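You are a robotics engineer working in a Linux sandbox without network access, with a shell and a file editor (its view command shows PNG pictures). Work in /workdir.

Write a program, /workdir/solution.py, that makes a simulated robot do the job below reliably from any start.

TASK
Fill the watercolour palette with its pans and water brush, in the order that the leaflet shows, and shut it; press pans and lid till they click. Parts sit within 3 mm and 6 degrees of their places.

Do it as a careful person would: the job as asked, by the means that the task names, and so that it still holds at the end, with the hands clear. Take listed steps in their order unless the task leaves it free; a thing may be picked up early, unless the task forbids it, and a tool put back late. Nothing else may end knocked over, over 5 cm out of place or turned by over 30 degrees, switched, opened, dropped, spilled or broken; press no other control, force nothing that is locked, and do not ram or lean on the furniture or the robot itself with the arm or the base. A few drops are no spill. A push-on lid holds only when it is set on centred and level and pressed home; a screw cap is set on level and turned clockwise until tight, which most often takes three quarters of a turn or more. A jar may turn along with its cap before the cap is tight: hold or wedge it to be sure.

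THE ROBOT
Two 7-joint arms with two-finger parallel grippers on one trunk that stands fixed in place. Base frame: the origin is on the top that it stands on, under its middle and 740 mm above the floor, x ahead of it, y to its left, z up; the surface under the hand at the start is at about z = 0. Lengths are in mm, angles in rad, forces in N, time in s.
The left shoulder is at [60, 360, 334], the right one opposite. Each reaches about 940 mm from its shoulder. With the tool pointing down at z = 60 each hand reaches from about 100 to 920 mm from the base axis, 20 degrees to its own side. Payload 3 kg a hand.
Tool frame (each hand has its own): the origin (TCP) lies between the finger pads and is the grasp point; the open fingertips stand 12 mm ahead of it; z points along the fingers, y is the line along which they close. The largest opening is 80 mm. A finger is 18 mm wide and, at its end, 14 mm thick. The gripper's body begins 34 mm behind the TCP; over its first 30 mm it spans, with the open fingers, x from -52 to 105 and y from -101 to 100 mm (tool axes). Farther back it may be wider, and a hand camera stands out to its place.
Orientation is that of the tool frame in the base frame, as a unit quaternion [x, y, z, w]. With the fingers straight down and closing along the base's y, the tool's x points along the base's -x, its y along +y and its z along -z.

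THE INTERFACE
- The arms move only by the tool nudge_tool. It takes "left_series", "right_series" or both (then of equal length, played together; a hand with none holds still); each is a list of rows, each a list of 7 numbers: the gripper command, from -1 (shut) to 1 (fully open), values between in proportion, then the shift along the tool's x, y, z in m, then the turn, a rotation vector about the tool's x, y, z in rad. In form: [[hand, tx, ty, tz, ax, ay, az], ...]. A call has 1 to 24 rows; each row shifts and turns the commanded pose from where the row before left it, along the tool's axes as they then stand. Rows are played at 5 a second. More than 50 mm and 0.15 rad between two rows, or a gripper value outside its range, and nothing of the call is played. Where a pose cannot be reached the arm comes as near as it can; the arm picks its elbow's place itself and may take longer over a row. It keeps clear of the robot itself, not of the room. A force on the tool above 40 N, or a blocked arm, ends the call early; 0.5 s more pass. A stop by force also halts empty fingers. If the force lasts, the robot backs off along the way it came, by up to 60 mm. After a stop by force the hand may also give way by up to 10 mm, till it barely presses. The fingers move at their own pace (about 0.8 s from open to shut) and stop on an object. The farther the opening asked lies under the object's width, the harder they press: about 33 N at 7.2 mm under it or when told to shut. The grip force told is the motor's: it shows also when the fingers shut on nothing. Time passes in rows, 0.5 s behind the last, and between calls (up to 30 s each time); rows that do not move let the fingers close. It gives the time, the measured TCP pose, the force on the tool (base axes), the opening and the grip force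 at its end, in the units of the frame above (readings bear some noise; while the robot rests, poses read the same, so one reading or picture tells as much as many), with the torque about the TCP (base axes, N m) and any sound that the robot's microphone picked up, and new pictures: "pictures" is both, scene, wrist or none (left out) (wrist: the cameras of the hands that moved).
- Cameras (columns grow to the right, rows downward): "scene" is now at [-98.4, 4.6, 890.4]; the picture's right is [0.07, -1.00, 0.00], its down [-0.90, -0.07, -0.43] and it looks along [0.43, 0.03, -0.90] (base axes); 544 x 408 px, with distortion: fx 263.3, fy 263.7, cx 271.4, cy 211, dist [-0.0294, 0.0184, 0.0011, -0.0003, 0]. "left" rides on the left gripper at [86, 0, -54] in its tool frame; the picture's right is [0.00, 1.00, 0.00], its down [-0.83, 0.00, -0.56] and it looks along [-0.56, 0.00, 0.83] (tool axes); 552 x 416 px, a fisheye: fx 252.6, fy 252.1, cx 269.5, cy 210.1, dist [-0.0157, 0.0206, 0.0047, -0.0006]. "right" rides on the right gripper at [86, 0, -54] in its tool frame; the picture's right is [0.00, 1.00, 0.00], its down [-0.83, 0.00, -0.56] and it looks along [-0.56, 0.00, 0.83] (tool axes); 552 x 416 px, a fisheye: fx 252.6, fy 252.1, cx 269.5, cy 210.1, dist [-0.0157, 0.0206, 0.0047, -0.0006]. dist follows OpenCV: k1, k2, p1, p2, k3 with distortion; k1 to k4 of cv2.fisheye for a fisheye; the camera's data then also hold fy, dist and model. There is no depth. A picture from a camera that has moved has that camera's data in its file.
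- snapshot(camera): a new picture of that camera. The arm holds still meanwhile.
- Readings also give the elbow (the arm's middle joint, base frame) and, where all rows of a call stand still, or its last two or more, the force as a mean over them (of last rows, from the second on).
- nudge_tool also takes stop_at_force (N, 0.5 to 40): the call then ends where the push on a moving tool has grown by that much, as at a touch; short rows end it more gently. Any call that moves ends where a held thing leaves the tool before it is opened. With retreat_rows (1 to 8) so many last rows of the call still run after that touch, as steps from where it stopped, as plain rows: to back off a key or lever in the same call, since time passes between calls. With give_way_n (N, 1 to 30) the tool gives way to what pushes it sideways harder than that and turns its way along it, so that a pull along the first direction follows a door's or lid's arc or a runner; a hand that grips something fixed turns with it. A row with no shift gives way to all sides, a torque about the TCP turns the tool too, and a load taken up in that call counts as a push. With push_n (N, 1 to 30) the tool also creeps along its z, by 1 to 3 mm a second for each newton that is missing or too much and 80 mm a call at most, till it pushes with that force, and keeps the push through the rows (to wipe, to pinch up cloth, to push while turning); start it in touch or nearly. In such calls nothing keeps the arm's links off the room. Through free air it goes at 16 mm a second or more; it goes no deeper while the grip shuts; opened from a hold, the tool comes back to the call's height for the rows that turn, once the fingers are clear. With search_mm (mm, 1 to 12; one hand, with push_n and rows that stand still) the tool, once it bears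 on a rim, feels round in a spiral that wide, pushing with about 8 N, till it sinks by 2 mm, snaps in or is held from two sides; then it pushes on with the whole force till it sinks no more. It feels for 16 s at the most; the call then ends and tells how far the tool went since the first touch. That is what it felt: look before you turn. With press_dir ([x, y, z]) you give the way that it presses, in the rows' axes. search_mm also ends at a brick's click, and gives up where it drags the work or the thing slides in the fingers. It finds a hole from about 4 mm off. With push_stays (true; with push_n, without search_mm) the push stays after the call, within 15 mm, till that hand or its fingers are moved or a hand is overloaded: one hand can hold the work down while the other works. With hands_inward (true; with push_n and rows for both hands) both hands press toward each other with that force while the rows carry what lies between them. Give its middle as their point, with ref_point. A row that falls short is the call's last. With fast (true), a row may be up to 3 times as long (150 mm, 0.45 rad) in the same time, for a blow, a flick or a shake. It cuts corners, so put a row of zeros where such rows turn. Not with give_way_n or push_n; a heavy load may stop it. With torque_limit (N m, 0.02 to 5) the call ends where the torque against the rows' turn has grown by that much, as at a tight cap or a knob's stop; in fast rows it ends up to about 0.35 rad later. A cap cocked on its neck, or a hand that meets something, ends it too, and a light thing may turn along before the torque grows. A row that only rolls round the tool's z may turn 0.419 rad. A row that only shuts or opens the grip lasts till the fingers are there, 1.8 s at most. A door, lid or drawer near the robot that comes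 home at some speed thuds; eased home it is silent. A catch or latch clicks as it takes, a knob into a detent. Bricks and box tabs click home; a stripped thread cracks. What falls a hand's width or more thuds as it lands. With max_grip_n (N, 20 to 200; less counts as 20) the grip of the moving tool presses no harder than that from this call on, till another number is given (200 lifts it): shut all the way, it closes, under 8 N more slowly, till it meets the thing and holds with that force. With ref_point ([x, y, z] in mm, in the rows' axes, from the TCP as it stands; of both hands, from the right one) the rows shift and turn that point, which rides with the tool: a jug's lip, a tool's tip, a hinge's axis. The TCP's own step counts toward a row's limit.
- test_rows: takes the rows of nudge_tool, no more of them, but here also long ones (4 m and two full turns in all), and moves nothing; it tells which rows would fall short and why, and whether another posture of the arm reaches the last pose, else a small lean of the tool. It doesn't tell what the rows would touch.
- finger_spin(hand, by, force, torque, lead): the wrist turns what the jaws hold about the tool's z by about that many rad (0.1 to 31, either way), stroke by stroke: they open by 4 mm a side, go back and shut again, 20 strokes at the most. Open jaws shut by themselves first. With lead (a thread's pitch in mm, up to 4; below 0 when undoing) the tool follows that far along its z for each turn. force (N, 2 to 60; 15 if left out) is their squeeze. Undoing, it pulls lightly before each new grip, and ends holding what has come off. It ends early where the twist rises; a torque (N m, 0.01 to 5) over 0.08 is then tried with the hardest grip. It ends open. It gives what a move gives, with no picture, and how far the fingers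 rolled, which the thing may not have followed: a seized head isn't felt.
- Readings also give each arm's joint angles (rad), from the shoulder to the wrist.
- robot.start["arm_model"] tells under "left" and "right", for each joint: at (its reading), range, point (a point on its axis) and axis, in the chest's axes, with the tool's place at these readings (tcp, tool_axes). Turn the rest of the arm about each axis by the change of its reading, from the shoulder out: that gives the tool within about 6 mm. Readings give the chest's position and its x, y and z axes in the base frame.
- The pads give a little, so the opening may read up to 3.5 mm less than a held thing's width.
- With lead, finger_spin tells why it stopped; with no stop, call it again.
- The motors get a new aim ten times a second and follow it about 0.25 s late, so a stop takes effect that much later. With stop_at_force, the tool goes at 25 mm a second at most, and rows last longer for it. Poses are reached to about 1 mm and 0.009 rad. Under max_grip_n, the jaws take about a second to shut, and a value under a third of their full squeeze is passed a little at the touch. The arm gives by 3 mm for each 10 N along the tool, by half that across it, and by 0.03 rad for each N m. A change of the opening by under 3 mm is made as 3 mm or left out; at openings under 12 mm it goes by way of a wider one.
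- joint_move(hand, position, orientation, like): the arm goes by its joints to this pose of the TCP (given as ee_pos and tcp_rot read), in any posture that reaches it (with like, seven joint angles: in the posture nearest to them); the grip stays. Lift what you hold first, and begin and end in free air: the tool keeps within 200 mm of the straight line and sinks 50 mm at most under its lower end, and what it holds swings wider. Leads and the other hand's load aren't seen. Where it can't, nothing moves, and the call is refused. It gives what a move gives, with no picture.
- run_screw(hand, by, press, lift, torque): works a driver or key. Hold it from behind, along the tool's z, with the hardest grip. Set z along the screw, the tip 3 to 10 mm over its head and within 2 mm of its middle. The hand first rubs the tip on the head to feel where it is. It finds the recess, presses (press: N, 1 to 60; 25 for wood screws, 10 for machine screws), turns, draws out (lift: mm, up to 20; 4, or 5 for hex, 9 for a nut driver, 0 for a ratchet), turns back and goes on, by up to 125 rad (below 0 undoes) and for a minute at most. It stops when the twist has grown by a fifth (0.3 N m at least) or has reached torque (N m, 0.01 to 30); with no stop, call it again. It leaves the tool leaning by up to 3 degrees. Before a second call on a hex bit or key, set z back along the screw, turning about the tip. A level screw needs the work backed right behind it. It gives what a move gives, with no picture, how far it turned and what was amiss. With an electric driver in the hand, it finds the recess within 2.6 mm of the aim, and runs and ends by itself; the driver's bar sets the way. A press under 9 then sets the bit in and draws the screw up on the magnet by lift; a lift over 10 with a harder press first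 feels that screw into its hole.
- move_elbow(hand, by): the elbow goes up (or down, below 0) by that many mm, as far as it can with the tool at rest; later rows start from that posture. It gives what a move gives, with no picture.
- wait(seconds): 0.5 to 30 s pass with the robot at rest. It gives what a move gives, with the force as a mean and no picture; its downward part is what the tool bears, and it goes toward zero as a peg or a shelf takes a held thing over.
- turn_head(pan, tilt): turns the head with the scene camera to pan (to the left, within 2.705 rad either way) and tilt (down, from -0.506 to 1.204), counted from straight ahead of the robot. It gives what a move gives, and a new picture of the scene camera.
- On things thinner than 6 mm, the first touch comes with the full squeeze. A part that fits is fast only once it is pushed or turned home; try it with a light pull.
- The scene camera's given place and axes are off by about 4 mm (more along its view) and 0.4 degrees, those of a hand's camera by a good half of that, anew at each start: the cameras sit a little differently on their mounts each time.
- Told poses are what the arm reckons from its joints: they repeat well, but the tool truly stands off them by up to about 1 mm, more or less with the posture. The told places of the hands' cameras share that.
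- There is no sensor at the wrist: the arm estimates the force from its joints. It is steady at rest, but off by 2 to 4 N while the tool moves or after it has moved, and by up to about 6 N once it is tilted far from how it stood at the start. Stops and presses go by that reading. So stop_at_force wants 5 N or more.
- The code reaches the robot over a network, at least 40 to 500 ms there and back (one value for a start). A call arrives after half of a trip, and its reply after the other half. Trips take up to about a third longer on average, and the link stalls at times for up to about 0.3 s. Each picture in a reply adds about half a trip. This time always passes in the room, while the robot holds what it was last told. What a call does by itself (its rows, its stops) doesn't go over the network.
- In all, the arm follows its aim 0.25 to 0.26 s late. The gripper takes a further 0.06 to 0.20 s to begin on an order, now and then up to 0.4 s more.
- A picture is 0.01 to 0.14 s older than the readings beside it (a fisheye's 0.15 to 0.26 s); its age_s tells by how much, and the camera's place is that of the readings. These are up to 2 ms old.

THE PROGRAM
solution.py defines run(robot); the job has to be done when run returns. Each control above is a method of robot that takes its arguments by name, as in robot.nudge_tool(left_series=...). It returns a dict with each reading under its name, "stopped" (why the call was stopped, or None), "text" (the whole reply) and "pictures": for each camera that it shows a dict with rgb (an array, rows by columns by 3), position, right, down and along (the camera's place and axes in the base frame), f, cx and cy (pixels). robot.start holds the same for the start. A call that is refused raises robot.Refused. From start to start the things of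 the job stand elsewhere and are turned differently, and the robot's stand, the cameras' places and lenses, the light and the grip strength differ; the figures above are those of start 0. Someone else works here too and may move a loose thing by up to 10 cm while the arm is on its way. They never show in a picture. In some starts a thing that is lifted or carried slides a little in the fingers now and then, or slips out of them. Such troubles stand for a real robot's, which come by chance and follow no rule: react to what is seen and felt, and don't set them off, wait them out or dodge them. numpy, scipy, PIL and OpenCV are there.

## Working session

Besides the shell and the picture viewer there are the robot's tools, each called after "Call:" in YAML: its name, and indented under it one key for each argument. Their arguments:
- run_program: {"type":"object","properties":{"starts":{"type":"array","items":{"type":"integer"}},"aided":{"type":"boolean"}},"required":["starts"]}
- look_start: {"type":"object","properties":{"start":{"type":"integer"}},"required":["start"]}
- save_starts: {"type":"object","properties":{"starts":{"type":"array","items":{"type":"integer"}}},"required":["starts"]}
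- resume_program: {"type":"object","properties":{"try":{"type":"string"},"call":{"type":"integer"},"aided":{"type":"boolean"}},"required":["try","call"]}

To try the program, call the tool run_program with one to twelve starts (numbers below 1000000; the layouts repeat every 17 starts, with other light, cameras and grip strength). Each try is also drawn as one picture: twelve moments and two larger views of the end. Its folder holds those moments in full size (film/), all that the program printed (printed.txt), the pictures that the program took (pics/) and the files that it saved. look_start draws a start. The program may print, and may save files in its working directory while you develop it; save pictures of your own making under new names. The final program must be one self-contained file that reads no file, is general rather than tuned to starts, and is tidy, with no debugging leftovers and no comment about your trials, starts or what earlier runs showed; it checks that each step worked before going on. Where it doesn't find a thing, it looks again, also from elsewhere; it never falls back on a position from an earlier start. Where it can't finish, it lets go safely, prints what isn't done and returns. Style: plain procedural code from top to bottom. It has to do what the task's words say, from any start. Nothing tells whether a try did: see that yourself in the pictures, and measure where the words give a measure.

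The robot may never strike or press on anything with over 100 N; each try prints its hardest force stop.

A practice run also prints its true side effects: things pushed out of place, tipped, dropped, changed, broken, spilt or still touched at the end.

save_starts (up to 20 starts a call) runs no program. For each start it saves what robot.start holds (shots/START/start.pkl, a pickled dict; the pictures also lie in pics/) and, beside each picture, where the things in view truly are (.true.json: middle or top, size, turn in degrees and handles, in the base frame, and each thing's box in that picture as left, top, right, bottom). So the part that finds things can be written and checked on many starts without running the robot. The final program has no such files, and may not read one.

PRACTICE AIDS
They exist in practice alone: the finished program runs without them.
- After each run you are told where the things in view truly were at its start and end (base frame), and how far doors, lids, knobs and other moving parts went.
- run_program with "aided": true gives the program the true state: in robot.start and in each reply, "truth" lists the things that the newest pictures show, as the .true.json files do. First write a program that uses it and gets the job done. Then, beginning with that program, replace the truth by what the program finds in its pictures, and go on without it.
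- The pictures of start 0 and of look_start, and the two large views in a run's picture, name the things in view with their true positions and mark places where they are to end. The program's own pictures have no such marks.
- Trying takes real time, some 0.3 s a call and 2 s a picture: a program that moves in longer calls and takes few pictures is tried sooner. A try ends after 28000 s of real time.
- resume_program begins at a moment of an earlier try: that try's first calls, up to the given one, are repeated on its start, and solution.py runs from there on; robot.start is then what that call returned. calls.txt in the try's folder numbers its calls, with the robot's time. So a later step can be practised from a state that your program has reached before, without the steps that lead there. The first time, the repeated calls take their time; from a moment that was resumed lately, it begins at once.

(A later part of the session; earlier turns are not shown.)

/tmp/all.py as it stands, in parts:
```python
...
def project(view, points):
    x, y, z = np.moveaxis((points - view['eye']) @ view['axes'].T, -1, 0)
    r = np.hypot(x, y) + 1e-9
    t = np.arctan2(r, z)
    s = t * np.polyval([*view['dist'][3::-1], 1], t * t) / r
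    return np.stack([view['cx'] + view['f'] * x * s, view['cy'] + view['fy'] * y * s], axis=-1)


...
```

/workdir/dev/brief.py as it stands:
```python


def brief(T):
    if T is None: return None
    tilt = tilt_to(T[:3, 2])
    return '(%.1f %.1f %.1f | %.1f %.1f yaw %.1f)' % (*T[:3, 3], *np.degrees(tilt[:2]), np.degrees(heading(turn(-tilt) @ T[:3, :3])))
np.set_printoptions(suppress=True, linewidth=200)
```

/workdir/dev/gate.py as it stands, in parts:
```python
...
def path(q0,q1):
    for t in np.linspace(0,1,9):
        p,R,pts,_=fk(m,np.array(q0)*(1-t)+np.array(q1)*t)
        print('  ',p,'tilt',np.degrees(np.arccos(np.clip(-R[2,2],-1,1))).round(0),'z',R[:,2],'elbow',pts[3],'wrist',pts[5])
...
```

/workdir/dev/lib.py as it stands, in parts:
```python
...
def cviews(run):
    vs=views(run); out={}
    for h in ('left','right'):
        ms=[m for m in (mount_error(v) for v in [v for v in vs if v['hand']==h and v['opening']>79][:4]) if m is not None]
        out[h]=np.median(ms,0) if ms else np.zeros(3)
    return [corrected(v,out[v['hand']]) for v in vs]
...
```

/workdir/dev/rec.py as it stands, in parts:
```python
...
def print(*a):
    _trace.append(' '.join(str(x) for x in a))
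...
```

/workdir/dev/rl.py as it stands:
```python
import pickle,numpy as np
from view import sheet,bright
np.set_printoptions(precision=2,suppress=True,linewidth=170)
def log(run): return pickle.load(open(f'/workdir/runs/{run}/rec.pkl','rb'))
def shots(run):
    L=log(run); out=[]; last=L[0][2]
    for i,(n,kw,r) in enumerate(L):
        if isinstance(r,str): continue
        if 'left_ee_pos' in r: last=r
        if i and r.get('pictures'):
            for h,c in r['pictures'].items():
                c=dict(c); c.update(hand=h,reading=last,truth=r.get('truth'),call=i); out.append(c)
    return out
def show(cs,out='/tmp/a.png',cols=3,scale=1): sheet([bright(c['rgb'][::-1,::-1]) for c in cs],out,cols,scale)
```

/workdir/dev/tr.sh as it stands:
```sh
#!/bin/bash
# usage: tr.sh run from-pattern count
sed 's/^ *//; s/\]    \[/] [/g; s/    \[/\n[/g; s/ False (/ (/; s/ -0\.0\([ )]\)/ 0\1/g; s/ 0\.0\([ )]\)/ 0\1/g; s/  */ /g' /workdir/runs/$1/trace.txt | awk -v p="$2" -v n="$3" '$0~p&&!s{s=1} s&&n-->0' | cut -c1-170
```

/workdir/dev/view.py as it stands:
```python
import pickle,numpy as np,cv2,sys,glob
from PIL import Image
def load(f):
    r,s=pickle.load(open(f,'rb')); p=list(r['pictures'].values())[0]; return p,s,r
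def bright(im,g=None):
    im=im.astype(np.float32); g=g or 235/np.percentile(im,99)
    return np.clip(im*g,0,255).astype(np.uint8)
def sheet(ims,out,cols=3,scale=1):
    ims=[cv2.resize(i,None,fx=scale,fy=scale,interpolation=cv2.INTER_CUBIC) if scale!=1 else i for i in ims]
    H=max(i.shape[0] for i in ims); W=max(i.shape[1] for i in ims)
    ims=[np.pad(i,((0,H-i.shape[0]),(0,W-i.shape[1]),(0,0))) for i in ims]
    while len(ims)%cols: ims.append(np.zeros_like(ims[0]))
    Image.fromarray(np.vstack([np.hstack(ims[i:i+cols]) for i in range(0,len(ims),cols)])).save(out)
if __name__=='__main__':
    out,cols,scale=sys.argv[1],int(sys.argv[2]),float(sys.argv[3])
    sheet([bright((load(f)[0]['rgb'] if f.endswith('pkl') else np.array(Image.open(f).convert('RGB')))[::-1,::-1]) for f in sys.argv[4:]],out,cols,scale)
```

```bash
cd /workdir/dev; cat calls.py; cat lib.py; python3 calls.py 016_start5 344 385; ls ../runs/016_start5 ../runs/016_start5/pics | head -30
```

```text
import sys; from rl import *
from scipy.spatial.transform import Rotation
L=log(sys.argv[1]); a,b=int(sys.argv[2]),int(sys.argv[3])
for i in range(a,b):
    n,kw,r=L[i]
    if isinstance(r,str): print(i,n,'REFUSED',r[:150]); continue
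    if n=='nudge_tool':
        h='left' if 'left_series' in kw else 'right'; rows=np.array(kw[h+'_series'])
        print(i,h[0],len(rows),'g%.0f'%((rows[-1,0]+1)*40),(rows[:,1:4].sum(0)*1000).round(1),{k:v for k,v in kw.items() if 'series' not in k} or '','->',r[h+'_ee_pos'],'F',r[h+'_force'],'w',r[h+'_gripper_width'],'j',np.round(r[h+'_joint angles'],2).tolist() if len(sys.argv)>4 else '',(r['stopped'] or '')[:90],'SNAP' if 'snap' in r['text'] else '')
    else: print(i,n, r['text'][:200] if n=='test_rows' and 'short' in r['text'] else '')
import glob
_src=''.join(open(f).read() for f in sorted(glob.glob('/workdir/dev/parts/*.py'))+['/workdir/dev/brief.py'])
exec(compile(_src,'/tmp/all.py','exec')); open('/tmp/all.py','w').write(_src)
from rl import *
from PIL import Image
def dev(c):
    r=c['reading']; h=c['hand']
    return develop(c,r[h+'_gripper_width'])
def views(run): return [dev(c) for c in shots(run) if c['hand']!='scene']
def truths(vs):
    T={}
    for v in vs:
        for t in v['truth'] or []: T[(t['name'],tuple(t['centre']))]=t
    return list(T.values())
def ruled(im,xs,ys,g=10):
    im=np.ascontiguousarray(bright(im))
    for i in range(1,len(xs)):
        if xs[i]//g!=xs[i-1]//g: cv2.line(im,(0,i),(8,i),(0,255,0)); cv2.putText(im,str(int(round(xs[i]))),(10,i+4),0,0.35,(0,255,0))
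    for i in range(1,len(ys)):
        if ys[i]//g!=ys[i-1]//g: cv2.line(im,(i,0),(i,8),(0,255,0)); cv2.putText(im,str(int(round(ys[i]))),(i-8,18),0,0.35,(0,255,0))
    return im
def old(f):
    import view as V
    c,s,r=V.load(f); c=dict(c); c.update(hand='right',reading=s,truth=r.get('truth')); return dev(c)
def overlay(v,T,model,reach=1,margin=2.0,blockers=(),zoom=4,pad=25,box=None):
    sm=model(apply(np.linalg.inv(T),v['eye'])); e=find_edges(v,T,sm,reach,blockers,margin)
    im=(255*np.clip(v['rgb']/np.percentile(v['rgb'],98),0,1)**0.75).astype(np.uint8)
    im=cv2.resize(im,None,fx=zoom,fy=zoom,interpolation=cv2.INTER_CUBIC)
    px=project(v,apply(T,sm[:,:3]))
    if e is not None:
        for p,c in zip(e[1],e[4]): cv2.circle(im,tuple(((p+0.5)*zoom-0.5).round().astype(int)),2 if zoom>2 else 1,(255,0,0) if c>0.06 else (0,0,255),-1)
        for p in project(v,apply(T,e[0])): cv2.circle(im,tuple(((p+0.5)*zoom-0.5).round().astype(int)),1,(0,255,0),-1)
    lo=np.maximum((px.min(0)-pad)*zoom,0).astype(int); hi=((px.max(0)+pad)*zoom).astype(int)
    if box: c=(px.mean(0)*zoom).astype(int); lo=np.maximum(c-np.array(box)//2,0); hi=lo+box
    return im[lo[1]:hi[1],lo[0]:hi[0]][::-1,::-1]
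def corrected(v,m): return moved_view(v,frame(v['tool'][:3,:3]@m))
def cviews(run):
    vs=views(run); out={}
    for h in ('left','right'):
        ms=[m for m in (mount_error(v) for v in [v for v in vs if v['hand']==h and v['opening']>79][:4]) if m is not None]
        out[h]=np.median(ms,0) if ms else np.zeros(3)
    return [corrected(v,out[v['hand']]) for v in vs]
HUES=dict(zip(PANS,np.radians([50,24,1,-27,-93,-145,121])))
def newjob(**k):
    return SimpleNamespace(**dict(dict(arm=RIGHT,opening=OPEN,leaflet=None,board=None,hues=HUES,barrel_first=True,rests=[],held=None,done=[],tried=[],regrips=0,drift=np.zeros(3),places=dict.fromkeys(['palette','lid','brush',*PANS])),**k))
344 test_rows 
345 test_rows 
346 l 10 g45 [-217.9 -131.5  194.9]  -> [457.0, 571.4, 84.2] F [-0.7, 0.8, 0.9] w 44.8 j   
347 snapshot 
348 l 1 g45 [-4.6  2.9 39.9]  -> [461.4, 573.9, 44.2] F [-0.7, 0.4, 1.4] w 44.8 j   
349 snapshot 
350 test_rows 
351 test_rows 
352 l 3 g45 [ -3.4   0.5 -39.1]  -> [465.0, 572.6, 83.6] F [0.1, -0.7, 0.8] w 44.8 j   
353 snapshot 
354 l 1 g45 [ 4.5 -0.3 36.1]  -> [461.7, 573.6, 48.1] F [-0.7, -0.6, 1.2] w 44.8 j   
355 snapshot 
356 test_rows 
357 test_rows 
358 l 5 g44 [ -7.6  -2.9 -36.6]  -> [469.0, 568.8, 84.4] F [-1.0, -0.6, 1.7] w 44.8 j   
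359 snapshot 
360 l 1 g44 [ 6.8  4.7 34.4]  -> [461.3, 573.5, 50.3] F [0.2, -0.6, -0.3] w 44.8 j   
361 snapshot 
362 l 1 g44 [-7.8 -1.6 31.4] {'stop_at_force': 12} -> [468.9, 572.3, 18.8] F [-1.5, -0.3, 2.0] w 44.8 j   
363 l 1 g0 [-0.  0.  0.]  -> [469.1, 571.9, 18.8] F [0.0, -0.5, 3.0] w 29.6 j   
364 l 3 g0 [ -0.2   0.1 -40.7]  -> [469.4, 572.1, 59.0] F [-0.6, 0.0, 0.1] w 29.6 j   
365 test_rows 
366 l 16 g0 [-115.1 -300.    -1. ]  -> [449.6, 513.9, 59.2] F [0.5, -1.0, 0.5] w 0.0 j  stopped in row 4 (left hand): the held thing left the tool; the commanded pose is now the  
367 l 1 g9 [0. 0. 0.]  -> [449.7, 513.9, 59.1] F [0.7, -1.4, 0.6] w 10.0 j   
368 l 2 g9 [ 0.  0. -8.]  -> [449.7, 513.9, 67.2] F [-0.4, -0.8, 1.2] w 10.0 j   
369 test_rows 
370 l 10 g80 [ 221.5  181.  -211.7]  -> [250.0, 718.8, 279.2] F [0.6, -0.9, -0.8] w 79.5 j   
371 test_rows 
372 r 9 g80 [101.1 249.2  59.9]  -> [299.7, -1.0, 219.1] F [-2.3, 0.4, 1.4] w 79.9 j   
373 snapshot 
374 test_rows 
375 r 6 g80 [  0. 170.   0.]  -> [299.8, 168.5, 218.8] F [-0.8, 1.9, 0.2] w 79.9 j   
376 snapshot 
377 test_rows right hand would fall short: row 2, 3 (row 2: the arm would meet the other arm; short by 170.0 mm and 0.0 rad; no clear posture reaches the last pose from here; it does with the tool turned by [0.192,
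378 test_rows right hand would fall short: row 3, 4, 5 (row 3: the arm would meet the other arm; short by 147.0 mm and 0.0 rad; no clear posture reaches the last pose from here; it does with the tool turned by [0.1
379 r 1 g80 [0. 0. 0.]  -> [299.7, 168.5, 219.0] F [-0.9, 1.8, 0.1] w 79.9 j   
380 r 2 g80 [ 0.  0. -8.]  -> [299.7, 168.5, 219.0] F [-0.9, 1.9, 0.1] w 79.9 j   
381 test_rows 
382 r 6 g80 [   0.4 -169.5   -1.7]  -> [299.1, -0.0, 221.2] F [-0.2, 1.0, 1.1] w 79.9 j   
383 snapshot 
384 test_rows 
../runs/016_start5:
calls.txt
film
film.png
pics
printed.txt
rec.pkl
solution.py
trace.txt

../runs/016_start5/pics:
000_left.json
000_left.png
000_right.json
000_right.png
000_scene.json
000_scene.png
005_right.json
005_right.png
008_right.json
008_right.png
011_right.json
011_right.png
015_right.json
015_right.png
018_right.json
018_right.png
021_right.json
021_right.png
025_right.json
```

```bash
cd /workdir/dev; ./tr.sh 016_start5 'mount' 130
```

```text
mount right [-1.96561877 0.31387844 -2.39467936] 0 0
[pic 1 call 7] [pic 2 call 10] [pic 3 call 13] [pic 4 call 16] [pic 5 call 19] [pic 6 call 22] [pic 7 call 25]
leaflet 7 (493.5 200.0 0 | -3.2 -61.7 yaw -2.9) [ 50. 24. 1. -30. -94. -146. 119.] True
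refit palette 0 True (256.8 390.6 11.6 | 0.4 0 yaw 0.3)
refit lid 0 True (356.6 391.1 15.4 | 0.4 -1.6 yaw 0.4)
refit brush 0 True (433.0 391.7 23.7 | 0.7 0 yaw 0.5)
refit pan 1 0 True (203.9 194.4 9.7 | 4.9 -18.2 yaw 157.6)
refit pan 2 0 True (200.3 552.0 10.8 | 11.0 -31.3 yaw -68.0)
refit pan 3 0 True (284.5 214.0 11.9 | 0 0.0 yaw 62.3)
refit pan 4 0 True (444.8 512.1 12.0 | 0 0.0 yaw -123.1)
refit pan 5 0 True (435.5 213.7 11.8 | 0 0.0 yaw -5.9)
refit pan 6 0 True (457.4 573.1 12.0 | 0 0.0 yaw 80.1)
refit pan 7 0 True (410.9 563.5 12.0 | 0 0 yaw 137.9)
plan pan 1 right 5.24 [201.91 192.62 21.65 0.13 -0.2 2.76] 34 None
[pic 8 call 30] refit pan 1 0.92 (205.8 193.8 10.4 | -1.2 -15.8 yaw 156.4)
[pic 9 call 32] refit pan 1 0.88 (205.2 194.2 10.6 | 0.2 -13.7 yaw 156.9)
held pan 1 18.1 (-2.3 0 12.7 | -0.9 172.7 yaw 0.9)
down pan 1 [359.87 191.17 25.74 -0. 0.13 3.15] [pic 10 call 42] refit pan 1 1.0 (357.7 190.5 11.9 | 0 0 yaw 179.6)
[pic 11 call 47]
mount left [-0.03952715 -1.50920491 -1.84172231] 0 0
plan pan 1 left 2.87 [357.72 188.45 25.93 0.65 -0. -1.58] 45 [264.1 467.54 33.14 -0.65 -0. 1.58] [pic 12 call 55] refit pan 1 1.0 (356.6 190.9 12.0 | 0 0 yaw -179.7)
[pic 13 call 57] refit pan 1 1.0 (356.7 190.8 12.1 | 0 -0.0 yaw -179.8)
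held pan 1 29.2 True (-0.0 0.6 13.8 | 142.4 0 yaw 90.0)
[pic 14 call 61] grip pan 1 1.0 40 (0.0 -0.3 0 | 0.1 0 yaw 0)
[pic 15 call 65] grip pan 1 1.0 40 (0.0 0.1 0 | 0.1 0 yaw 0)
refit palette 0.83 (259.6 392.1 12.1 | 0 0.2 yaw 0)
[pic 16 call 67] grip pan 1 1.0 40 (0.0 0 0.0 | 0.1 0 yaw 0)
refit palette 0.79 (259.6 392.2 11.6 | 0 -0.0 yaw 0)
sink (0, 0, 0) [-0.506 0.153 1.011 0. -0.003 -0.006] [0.8, 2.1, 3.8] press [268.1, 466.8, 32.8] [0.1, 1.1, 9.2] False
press [268.1, 466.9, 32.7] [-0.2, 0.2, 13.1] False
press [268.1, 467.0, 32.6] [-0.4, -0.8, 17.2] False
press [268.0, 466.7, 31.7] [-0.9, -1.7, 23.1] True
[pic 17 call 82] refit palette 0.75 (259.8 392.2 12.0 | 0.1 0.1 yaw -0.3)
refit pan 1 0.6 (267.8 467.1 19.5 | 0 0.0 yaw -0.4)
sits pan 1 (-0.2 -0.1 0.5 | -0.1 -0.1 yaw -0.1)
DONE pan 1 97.6
plan pan 2 left 8.12 [195.45 550.35 22.36 -0.21 0.48 0.37] 45 None
[pic 18 call 86] refit pan 2 0.96 (201.0 553.0 6.0 | 0 0 yaw -67.9)
plan pan 2 left 3.94 [202.89 553.75 22.34 -0.3 0.73 0.39] 39 [267.89 444.11 35.4 -0.78 0. 1.57] [pic 19 call 91] refit pan 2 0.92 (202.8 553.9 10.0 | 10.9 -25.5 yaw -68.1
plan pan 2 left 8.23 [198.35 552.69 22.74 -0.4 0.26 0.66] 50 None
[pic 20 call 95] refit pan 2 0.96 (200.7 553.3 6.0 | 0 0 yaw -67.7)
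plan pan 2 left 4.44 [202.58 554.09 22.39 -0.3 0.73 0.39] 39 [267.89 444.11 35.4 -0.78 0. 1.57] [pic 21 call 100] refit pan 2 0.92 (203.0 553.8 10.2 | 11.2 -25.6 yaw -68.
plan pan 2 left 8.59 [199.64 553.04 20.64 -0.31 0.15 0.67] 50 None
[pic 22 call 104] refit pan 2 0.92 (201.9 553.7 10.1 | 6.8 -21.2 yaw -68.2)
[pic 23 call 106] refit pan 2 0.83 (202.6 552.7 13.2 | 1.9 -32.8 yaw -69.3)
plan pan 2 left 8.84 [199.19 552.36 22.19 0.01 0.53 0.03] 50 None
[pic 24 call 110] refit pan 2 0.97 (201.1 553.3 6.0 | 0 0 yaw -67.9)
plan pan 2 left 4.94 [202.91 554.03 22.34 -0.29 0.73 0.38] 39 [267.89 444.11 35.4 -0.78 0. 1.57] [pic 25 call 115] refit pan 2 0.92 (203.2 554.0 9.9 | 10.4 -25.4 yaw -67.
plan pan 2 left 9.2 [198.55 552.89 23.09 -0.33 0.16 0.68] 50 None
[pic 26 call 119] refit pan 2 0.92 (201.9 553.3 9.9 | 7.4 -22.1 yaw -68.4)
[pic 27 call 121] refit pan 2 0.76 (202.1 555.2 14.4 | 24.0 -27.1 yaw -66.1)
plan pan 2 left 9.22 [197.02 549.87 27.6 -0.08 0.51 0.52] 39 None
[pic 28 call 125] refit pan 2 0.97 (200.8 553.5 6.0 | 0 0.0 yaw -67.5)
plan pan 2 left 5.94 [202.64 554.28 22.34 -0.3 0.73 0.39] 39 [267.89 444.11 35.4 -0.78 0. 1.57] [pic 29 call 130] refit pan 2 0.92 (203.0 554.2 9.9 | 9.8 -25.6 yaw -67.7)
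plan pan 2 left 9.46 [199.41 552.17 21.85 0.08 0.65 0.12] 50 None
[pic 30 call 134] refit pan 2 0.92 (202.8 554.0 10.3 | 12.3 -24.0 yaw -68.0)
plan pan 2 left 9.33 [197. 552.31 25.6 -0.47 -0.01 0.98] 44 None
[pic 31 call 138] refit pan 2 0.92 (202.0 553.3 10.3 | 6.6 -24.0 yaw -68.3)
[pic 32 call 140] refit pan 2 0.89 (201.6 554.5 13.6 | 19.1 -27.3 yaw -66.4)
plan pan 2 left 9.51 [196.23 551.94 25.8 -0.47 -0.02 0.99] 50 None
[pic 33 call 144] refit pan 2 0.92 (201.9 554.0 11.2 | 11.1 -22.9 yaw -67.7)
[pic 34 call 146] refit pan 2 0.86 (202.9 553.6 10.9 | 5.2 -25.1 yaw -68.4)
plan pan 2 left 9.5 [198.34 553.66 24.1 -0.41 0.18 0.64] 50 None
[pic 35 call 150] refit pan 2 0.92 (201.1 553.4 6.0 | 0 0 yaw -69.5)
plan pan 2 left 5.94 [202.94 554.14 22.39 -0.28 0.74 0.36] 39 [267.89 444.11 35.4 -0.78 0. 1.57] [pic 36 call 155] refit pan 2 0.92 (202.9 554.1 9.9 | 10.4 -25.8 yaw -67.
plan pan 2 left 9.77 [198.24 553. 22.97 -0.34 0.16 -2.47] 50 None
[pic 37 call 160] refit pan 2 0.82 (203.0 554.8 10.1 | 11.3 -26.6 yaw -68.3)
[pic 38 call 162] refit pan 2 0.82 (203.0 554.9 10.2 | 11.3 -26.6 yaw -68.3)
held pan 2 32.9 (-0.9 2.5 14.3 | 126.1 46.5 yaw -69.6)
down pan 2 [276.21 547.68 32.25 -0.39 0. -1.58] [pic 39 call 172] refit pan 2 0.94 (276.7 548.7 12.0 | 0 0 yaw -19.8)
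plan pan 2 left 2.93 [277.33 550.55 25.84 -0.74 0.27 1.22] 45 [267.89 444.11 32.9 -0.78 0. 1.57] [pic 40 call 178] refit pan 2 1.0 (276.2 548.8 12.0 | 0 0 yaw -20.3)
[pic 41 call 180] refit pan 2 0.9 (276.6 548.8 12.1 | 0 -0.0 yaw -19.7)
held pan 2 29.2 True (-0.0 2.3 13.7 | 135.0 0 yaw 90.0)
[pic 42 call 184] grip pan 2 1.0 40 (0.0 0.4 0 | 0 0.0 yaw 0)
[pic 43 call 187] grip pan 2 1.0 40 (0.0 -0.2 0 | 0.1 0 yaw 0)
refit palette 0.83 (259.6 391.9 11.7 | -0.1 0 yaw -0.2)
[pic 44 call 189] grip pan 2 1.0 40 (0.0 0 0.0 | 0.1 0 yaw 0)
refit palette 0.84 (259.9 392.2 11.9 | 0 0.1 yaw -0.1)
sink (0, 0, 0) [ 0.213 -0.473 0.542 0.002 0.003 0.001] [0.3, 2.4, 4.7] press [268.3, 442.1, 32.6] [0.0, 2.0, 8.7] False
press [268.3, 442.2, 32.5] [-0.2, 1.6, 12.6] False
press [268.5, 442.3, 32.4] [-0.5, 1.5, 17.0] False
press [268.2, 442.6, 31.5] [-1.4, 0.8, 21.9] True
[pic 45 call 204] refit palette 0.75 (259.6 392.1 12.0 | 0.1 0 yaw -0.2)
refit pan 2 1.0 (267.7 442.0 19.5 | 0 0 yaw -0.1)
sits pan 2 (0.1 -0.1 0.5 | -0.1 0 yaw 0.1)
DONE pan 2 221.1
plan pan 3 left 3.54 [286.25 213.11 25.72 0.36 0.7 -0.48] 45 [267.53 419.01 32.88 -0.78 0. 1.57] [pic 46 call 209] refit pan 3 1.0 (286.4 213.8 12.0 | 0 0.0 yaw 62.6)
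[pic 47 call 211] refit pan 3 0.92 (287.0 213.9 12.1 | 0 -0.0 yaw 62.7)
held pan 3 29.2 True (-0.0 -1.9 14.1 | -135.1 0 yaw -90.0)
[pic 48 call 215] grip pan 3 1.0 40 (0.0 0 0 | -0.1 0 yaw 0)
[pic 49 call 218] grip pan 3 1.0 40 (-0.0 1.2 0 | 0 0 yaw 0)
refit palette 0.83 (259.9 392.0 11.7 | 0.1 0 yaw -0.3)
[pic 50 call 220] grip pan 3 1.0 40 (-0.0 0 0 | 0 0 yaw 0)
refit palette 0.8 (260.0 392.1 11.5 | 0.1 0 yaw -0.2)
sink (0, 0, 0) [-0.034 0.222 3.073 0.001 0.001 0.003] [0.1, 0.7, 15.5] [pic 51 call 225] refit palette 0.8 (259.7 392.1 11.2 | 0.1 0 yaw -0.2)
grip pan 3 1.0 40 (-0.0 0.1 0.5 | 0 0 yaw 0)
sink (0, 0, 0) [-0.074 0.217 2.855 -0.005 -0.003 0.003] [1.9, -1.4, 15.0] [pic 52 call 236] refit palette 0.75 (260.1 392.7 12.2 | 0.1 0.1 yaw -0.2)
refit pan 3 1.0 (267.9 417.6 19.6 | 0 -0.0 yaw -179.7)
sits pan 3 (-0.0 0 0.4 | -0.1 -0.1 yaw -179.6)
DONE pan 3 252.3
plan pan 4 left 5.87 [443.14 513.17 24.04 -0.07 -0.11 -0.58] 45 None
[pic 53 call 240] refit pan 4 1.0 (447.9 512.9 12.0 | 0 0.0 yaw -122.4)
[pic 54 call 242] refit pan 4 0.83 (449.1 512.4 12.1 | 0 0.0 yaw -122.2)
held pan 4 29.2 True (0.0 -2.2 11.9 | -172.5 0 yaw 90.0)
down pan 4 [357.46 213.35 24.93 -0.13 0. -1.57] [pic 55 call 252] refit pan 4 1.0 (357.8 211.6 12.0 | 0 0 yaw 179.6)
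plan pan 4 right 3.12 [357.76 211.62 22.99 0. -0. 1.56] 45 [267.93 392.65 30.17 0. 0. 1.57] [pic 56 call 259] refit pan 4 1.0 (357.9 210.5 12.0 | 0 0.0 yaw 179.9)
[pic 57 call 261] refit pan 4 0.62 (357.8 213.6 12.0 | 0 0 yaw -179.3)
held pan 4 29.2 True (0.0 -0.2 11.0 | 179.6 0 yaw -90.0)
[pic 58 call 265] grip pan 4 1.0 40 (0.0 0.5 0 | -0.1 0 yaw 0)
[pic 59 call 268] grip pan 4 0.9 36 (-0.0 0.3 0 | 0.2 0 yaw 0)
refit palette 0.76 (258.9 391.7 10.1 | 0 0 yaw 0)
[pic 60 call 270] grip pan 4 0.85 34 (-0.0 0.1 0 | 0.1 0 yaw 0)
refit palette 0.76 (261.1 391.2 10.8 | 0.2 -0.1 yaw -0.3)
sink (0, 0, 0) [-0.754 0.539 0.927 -0.004 -0.001 0.006] [-1.5, 2.0, 0.8] press [267.7, 392.0, 30.4] [-1.8, 0.4, 4.2] False
press [267.7, 392.0, 30.4] [-2.2, -0.7, 6.3] False
press [267.8, 392.0, 30.3] [-2.4, -1.7, 8.2] False
press [267.8, 392.1, 30.3] [-3.2, -4.3, 11.7] False
press [267.8, 392.2, 30.2] [-3.5, -5.3, 13.9] False
press [268.1, 392.2, 30.3] [-4.5, -3.9, 15.0] False
press [268.1, 392.4, 30.1] [-5.0, -5.8, 18.4] False
press [267.6, 392.1, 28.9] [-5.6, -8.2, 19.5] True
[pic 61 call 290] refit palette 0.76 (260.3 391.7 10.6 | 0.1 -0.1 yaw 0)
refit pan 4 1.0 (268.0 391.6 18.0 | 0 -0.0 yaw -179.9)
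sits pan 4 (-0.0 0 0.4 | -0.1 0.1 yaw -180.0)
DONE pan 4 309.7
plan pan 5 right 4.22 [435.48 213.69 19.78 0. 0. -0.1 ] 34 None
[pic 62 call 295] refit pan 5 0.96 (438.0 213.1 11.9 | 0 0.0 yaw -6.8)
[pic 63 call 297] refit pan 5 0.85 (436.6 213.2 11.9 | 0 0 yaw -7.3)
held pan 5 18.1 (-0.0 0 7.7 | -129.9 124.4 yaw 92.8)
down pan 5 [277.39 230.86 20.75 0. -0. 0. ] [pic 64 call 307] refit pan 5 0.78 (277.4 229.7 11.9 | 0 0.0 yaw 0.3)
```

```bash
cd /workdir/dev; cat rl.py; cat > t12.py <<'E'
from lib import *
import sys
run=sys.argv[1]; ids=[int(a) for a in sys.argv[2:]]
vs=cviews(run)
ims=[]
for i in ids:
    v=vs[i]; im=(255*np.clip(v['rgb']/np.percentile(v['rgb'],98),0,1)**0.75).astype(np.uint8).copy()
    for t in v['truth'] or []:
        if 'pan' in t['name']:
            p=project(v,np.array(t['centre'],float)+[0,0,5.7]); cv2.circle(im,tuple(p.round().astype(int)),2,(0,255,0),-1)
            if np.linalg.norm(np.array(t['centre'])-v['tool'][:3,3])<120: print(i,t['name'],t['centre'],t.get('turn'),t.get('size'))
    print(i,v['hand'],v['tool'][:3,3].round(1),v.get('age_s'))
    ims.append(im[::-1,::-1])
while len(ims)%2: ims.append(0*ims[0])
Image.fromarray(np.vstack([np.hstack(ims[k:k+2]) for k in range(0,len(ims),2)])).save('/tmp/o.png')
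E
python3 t12.py 016_start5 71 72 75 76
```

```text
import pickle,numpy as np
from view import sheet,bright
np.set_printoptions(precision=2,suppress=True,linewidth=170)
def log(run): return pickle.load(open(f'/workdir/runs/{run}/rec.pkl','rb'))
def shots(run):
    L=log(run); out=[]; last=L[0][2]
    for i,(n,kw,r) in enumerate(L):
        if isinstance(r,str): continue
        if 'left_ee_pos' in r: last=r
        if i and r.get('pictures'):
            for h,c in r['pictures'].items():
                c=dict(c); c.update(hand=h,reading=last,truth=r.get('truth'),call=i); out.append(c)
    return out
def show(cs,out='/tmp/a.png',cols=3,scale=1): sheet([bright(c['rgb'][::-1,::-1]) for c in cs],out,cols,scale)
71 watercolour pan [462.0, 572.0, 12.0] None [19.0, 30.0, 12.0]
71 watercolour pan [415.0, 562.0, 12.0] None [19.0, 30.0, 12.0]
71 left [456.9 572.1  84.8] 0.22
72 watercolour pan [462.0, 572.0, 12.0] None [19.0, 30.0, 12.0]
72 watercolour pan [415.0, 562.0, 12.0] None [19.0, 30.0, 12.0]
72 left [461.1 574.5  45.1] 0.219
75 watercolour pan [462.0, 572.0, 12.0] None [19.0, 30.0, 12.0]
75 watercolour pan [415.0, 562.0, 12.0] None [19.0, 30.0, 12.0]
75 left [469.  569.9  84.8] 0.221
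76 watercolour pan [462.0, 572.0, 12.0] None [19.0, 30.0, 12.0]
76 watercolour pan [415.0, 562.0, 12.0] None [19.0, 30.0, 12.0]
76 left [461.3 574.5  50.9] 0.209
```

View /tmp/o.png

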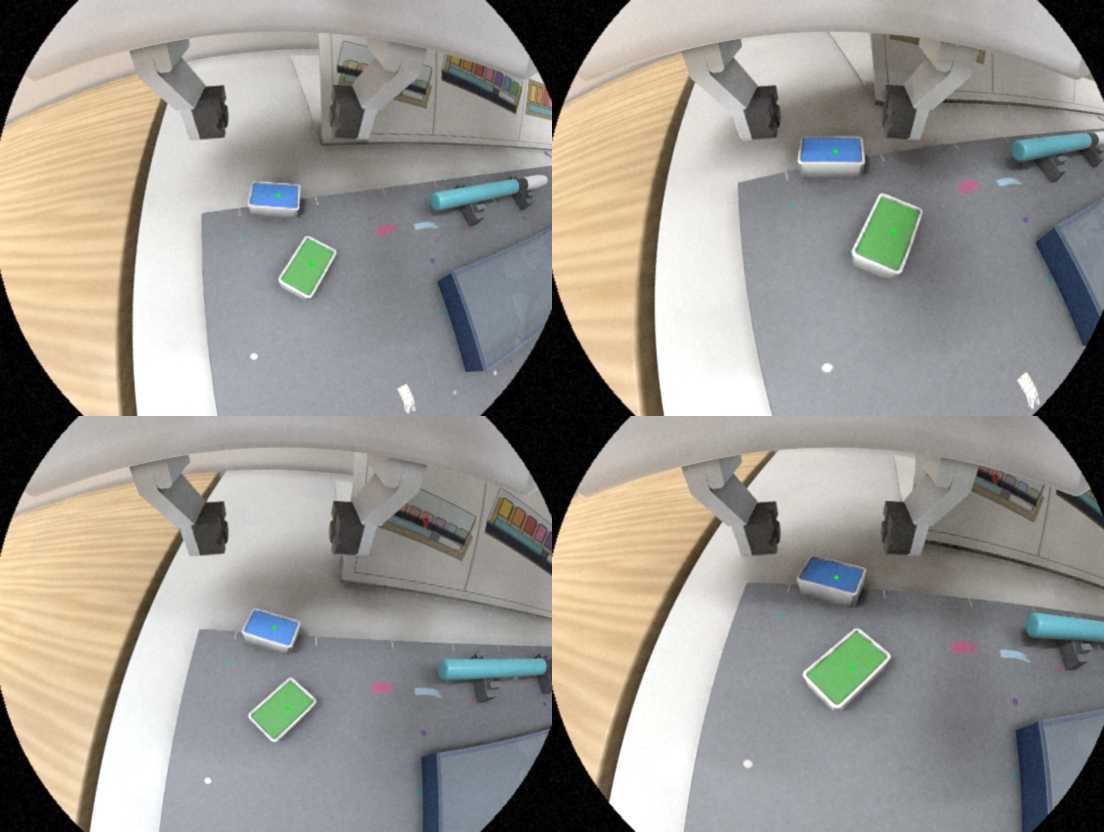

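```bash
cd /workdir/dev; cat > t13.py <<'E'
from lib import *
import sys
run=sys.argv[1]
L=log(run); vs=cviews(run)
for i,v in enumerate(vs[:80]):
    h=v['hand']; r=v['reading']
    d=v['tool'][:3,3]-r[h+'_ee_pos']
    R=Rotation.from_quat(r[h+'_tcp_rot']).as_matrix()
    dr=Rotation.from_matrix(v['tool'][:3,:3]@R.T).as_rotvec()
    n,kw,_=L[v['call']-1]
    rows=np.array(kw.get(h+'_series',np.zeros((1,7))))
    if i>40: print(i,h[0],d.round(1),(dr*1000).round(0),len(rows),(rows[-1,1:4]*1000).round(0),(rows[-1,4:]).round(2),v['age_s'],round(L[v['call']][2].get('t',0)-r['t'],2))
E
python3 t13.py 016_start5; python3 - <<'E'
import sys; sys.path.insert(0,'/workdir/dev')
from rl import *
L=log('016_start5')
print(L[347][2].keys()); print(L[347][2]['text'][:600]); print(L[346][2]['text'][:900])
E
```

```text
41 l [-0.3  1.7  0.3] [ 1. -0.  0.] 1 [ 0. -1. 41.] [-0.01  0.    0.01] 0.23 -202.6
42 l [-0.4  1.7  0.2] [ 1.  2. -2.] 2 [ 19.  -0. -19.] [ 0.  0. -0.] 0.239 -206.5
43 l [-0.6  1.5  0.3] [-0.  0. -0.] 6 [-0.  0. -0.] [ 0. -0.  0.] 0.237 -208.5
44 l [-0.2  1.8  0.4] [ 2.  2. -0.] 1 [-12.  -0.  14.] [0.   0.01 0.01] 0.214 -210.1
45 l [-0.7  1.5  0.3] [ 2.  1. -0.] 3 [0. 0. 0.] [ 0.  0. -0.] 0.232 -221.1
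46 l [0.1 0.6 0.2] [ 0.  1. -0.] 23 [-0.  0.  0.] [ 0.  0. -0.] 0.24 -229.0
47 l [0.1 0.8 0.7] [ 1.  1. -1.] 1 [-1.  0. 40.] [-0. -0. -0.] 0.229 -229.9
48 l [-0.1  0.7 -0. ] [ 1.  1. -1.] 2 [ 19.   0. -20.] [0. 0. 0.] 0.241 -233.8
49 l [-0.8  1.5  0.2] [ 1.  1. -1.] 23 [-0.  0.  0.] [ 0.  0. -0.] 0.21 -239.4
50 l [-0.5  1.7  0.2] [ 0.  2. -2.] 1 [-13.  -1.  13.] [ 0.   -0.    0.01] 0.233 -240.9
51 l [-0.6  1.6  0.2] [ 0.  2. -1.] 1 [-4. -0.  3.] [-0. -0.  0.] 0.225 -244.4
52 l [-0.4  1.6  0.3] [ 1.  1. -1.] 3 [0. 0. 0.] [ 0. -0.  0.] 0.226 -252.3
53 l [-0.3  1.1  0.8] [1. 1. 1.] 21 [ 0.  0. -0.] [-0. -0. -0.] 0.226 -259.8
54 l [-0.2  0.7  0.6] [-1.  2.  1.] 1 [-2.  2. 41.] [-0.01 -0.   -0.01] 0.215 -260.7
55 l [-0.6  0.6  0.6] [-1.  1. -1.] 2 [ -5.   0. -36.] [0. 0. 0.] 0.235 -272.8
56 r [ 0.3  1.  -0.3] [-0.  2. -1.] 15 [ 0. -0.  0.] [-0.  0. -0.] 0.237 -284.0
57 r [ 0.2  1.1 -0.2] [ 1.  0. -1.] 1 [ 1.  2. 38.] [-0.   -0.   -0.01] 0.226 -284.9
58 r [ 0.2  1.1 -0.4] [ 1. -1.  1.] 2 [ -0.  -0. -25.] [-0.  0. -0.] 0.242 -289.1
59 r [-0.6  1.  -0.9] [-1.  1. -1.] 9 [0. 0. 0.] [ 0. -0.  0.] 0.251 -291.9
60 r [ 0.3  1.1 -0.7] [-1.  2. -0.] 1 [ 2.  4. 17.] [ 0.   -0.01 -0.01] 0.242 -293.6
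61 r [ 0.3  1.  -0.4] [-0.  1. -2.] 3 [0. 0. 0.] [ 0. -0.  0.] 0.251 -309.7
62 r [ 0.2  0.7 -0.6] [-1.  2. -1.] 16 [0. 0. 0.] [-0. -0. -0.] 0.248 -317.2
63 r [ 0.1  0.8 -0.5] [2. 1. 1.] 1 [ 1. -0. 39.] [0.   0.   0.01] 0.254 -318.2
64 r [ 0.6  1.3 -0.2] [ 2.  4. -1.] 2 [  0.  -0. -37.] [ 0. -0. -0.] 0.242 -329.3
65 r [-0.2  1.4 -0.5] [-1.  1. -0.] 16 [0. 0. 0.] [-0.  0.  0.] 0.243 -335.6
66 r [-0.1  1.5 -0.3] [-0.  1.  1.] 1 [ 0.  2. 39.] [-0. -0.  0.] 0.249 -336.6
67 r [ 0.3  1.1 -0.5] [ 0.  2. -0.] 2 [ -0.  -0. -25.] [ 0. -0. -0.] 0.229 -341.2
68 r [ 0.3  1.  -0.5] [-1. -0.  0.] 7 [0. 0. 0.] [-0. -0.  0.] 0.228 -343.5
69 r [ 0.1  1.1 -0.4] [ 0.  2. -1.] 1 [ 1.  3. 17.] [-0.   -0.   -0.01] 0.234 -345.0
70 r [-0.1  1.1 -0.5] [ 1.  1. -2.] 3 [-0.  0.  0.] [-0. -0.  0.] 0.239 -358.8
71 l [-0.1  0.7  0.6] [ 0.  1. -2.] 10 [ 0.  0. -0.] [ 0. -0. -0.] 0.22 -368.2
72 l [-0.3  0.6  0.9] [ 2.  1. -0.] 1 [-5.  3. 40.] [-0.   -0.    0.09] 0.219 -369.1
73 l [-0.   1.   0.6] [1. 1. 0.] 3 [-0.  0.  0.] [-0.  0.  0.] 0.217 -374.0
74 l [ 0.   0.8 -0. ] [-2.  3. -2.] 1 [ 5. -0. 36.] [-0.01  0.03 -0.01] 0.215 -374.9
75 l [-0.   1.1  0.4] [ 1.  0. -1.] 5 [-0.  0.  0.] [ 0. -0. -0.] 0.221 -380.1
76 l [0.  1.  0.6] [ 0. -0.  1.] 1 [ 7.  5. 34.] [-0.   -0.   -0.01] 0.209 -381.1
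77 r [ 0.4  0.9 -0.4] [ 1. -0. -1.] 9 [0. 0. 0.] [0. 0. 0.] 0.251 -395.4
78 r [ 0.5  1.  -0.7] [ 1. -0. -0.] 6 [0. 0. 0.] [0. 0. 0.] 0.233 -397.7
79 r [ 0.4  0.3 -0.4] [-1. -0. -0.] 6 [0. 0. 0.] [0. 0. 0.] 0.232 -401.4
dict_keys(['stopped', 'text', 'taken', 'truth', 'pictures'])
taken
t: 368.2
left_ee_pos: [457.0, 571.4, 84.2]
left_tcp_rot: [0.085, 0.996, -0.001, -0.001]
left_force: [-0.7, 0.8, 0.9]
left_torque: [-0.1, 0.05, -0.24]
left_gripper_width: 44.8
left_grasp_force: 0.0
left_joint angles: [-2.248, -0.838, 1.89, 2.45, 1.232, 0.846, -1.475]
left_elbow: [279.0, 212.0, 526.0]
right_ee_pos: [400.4, -250.8, 279.5]
right_tcp_rot: [0.002, 1.0, 0.0, 0.001]
right_force: [-1.8, 1.1, 1.6]
right_torque: [-0.12, -0.22, -0.1]
right_gripper_width: 79.9
right_grasp_force: 0.0
right_joint angles: [0.105, -0.541, 0.208, 2.737, 0.133, 0.939, 0.209]
right_elbow: [-35.0, -353.1, 647.2]
left joints allow a turn about the tool's z of: [2.618, -3.491]
chest position: [0.1, 0.1, 334.0]
chest axes: [[1.0, -0.0001, 0.0], [0.0001, 1.0, 0.0], [0.0, 0.0, 1.0]]
head pan, tilt: [0.538, 1.056]
```

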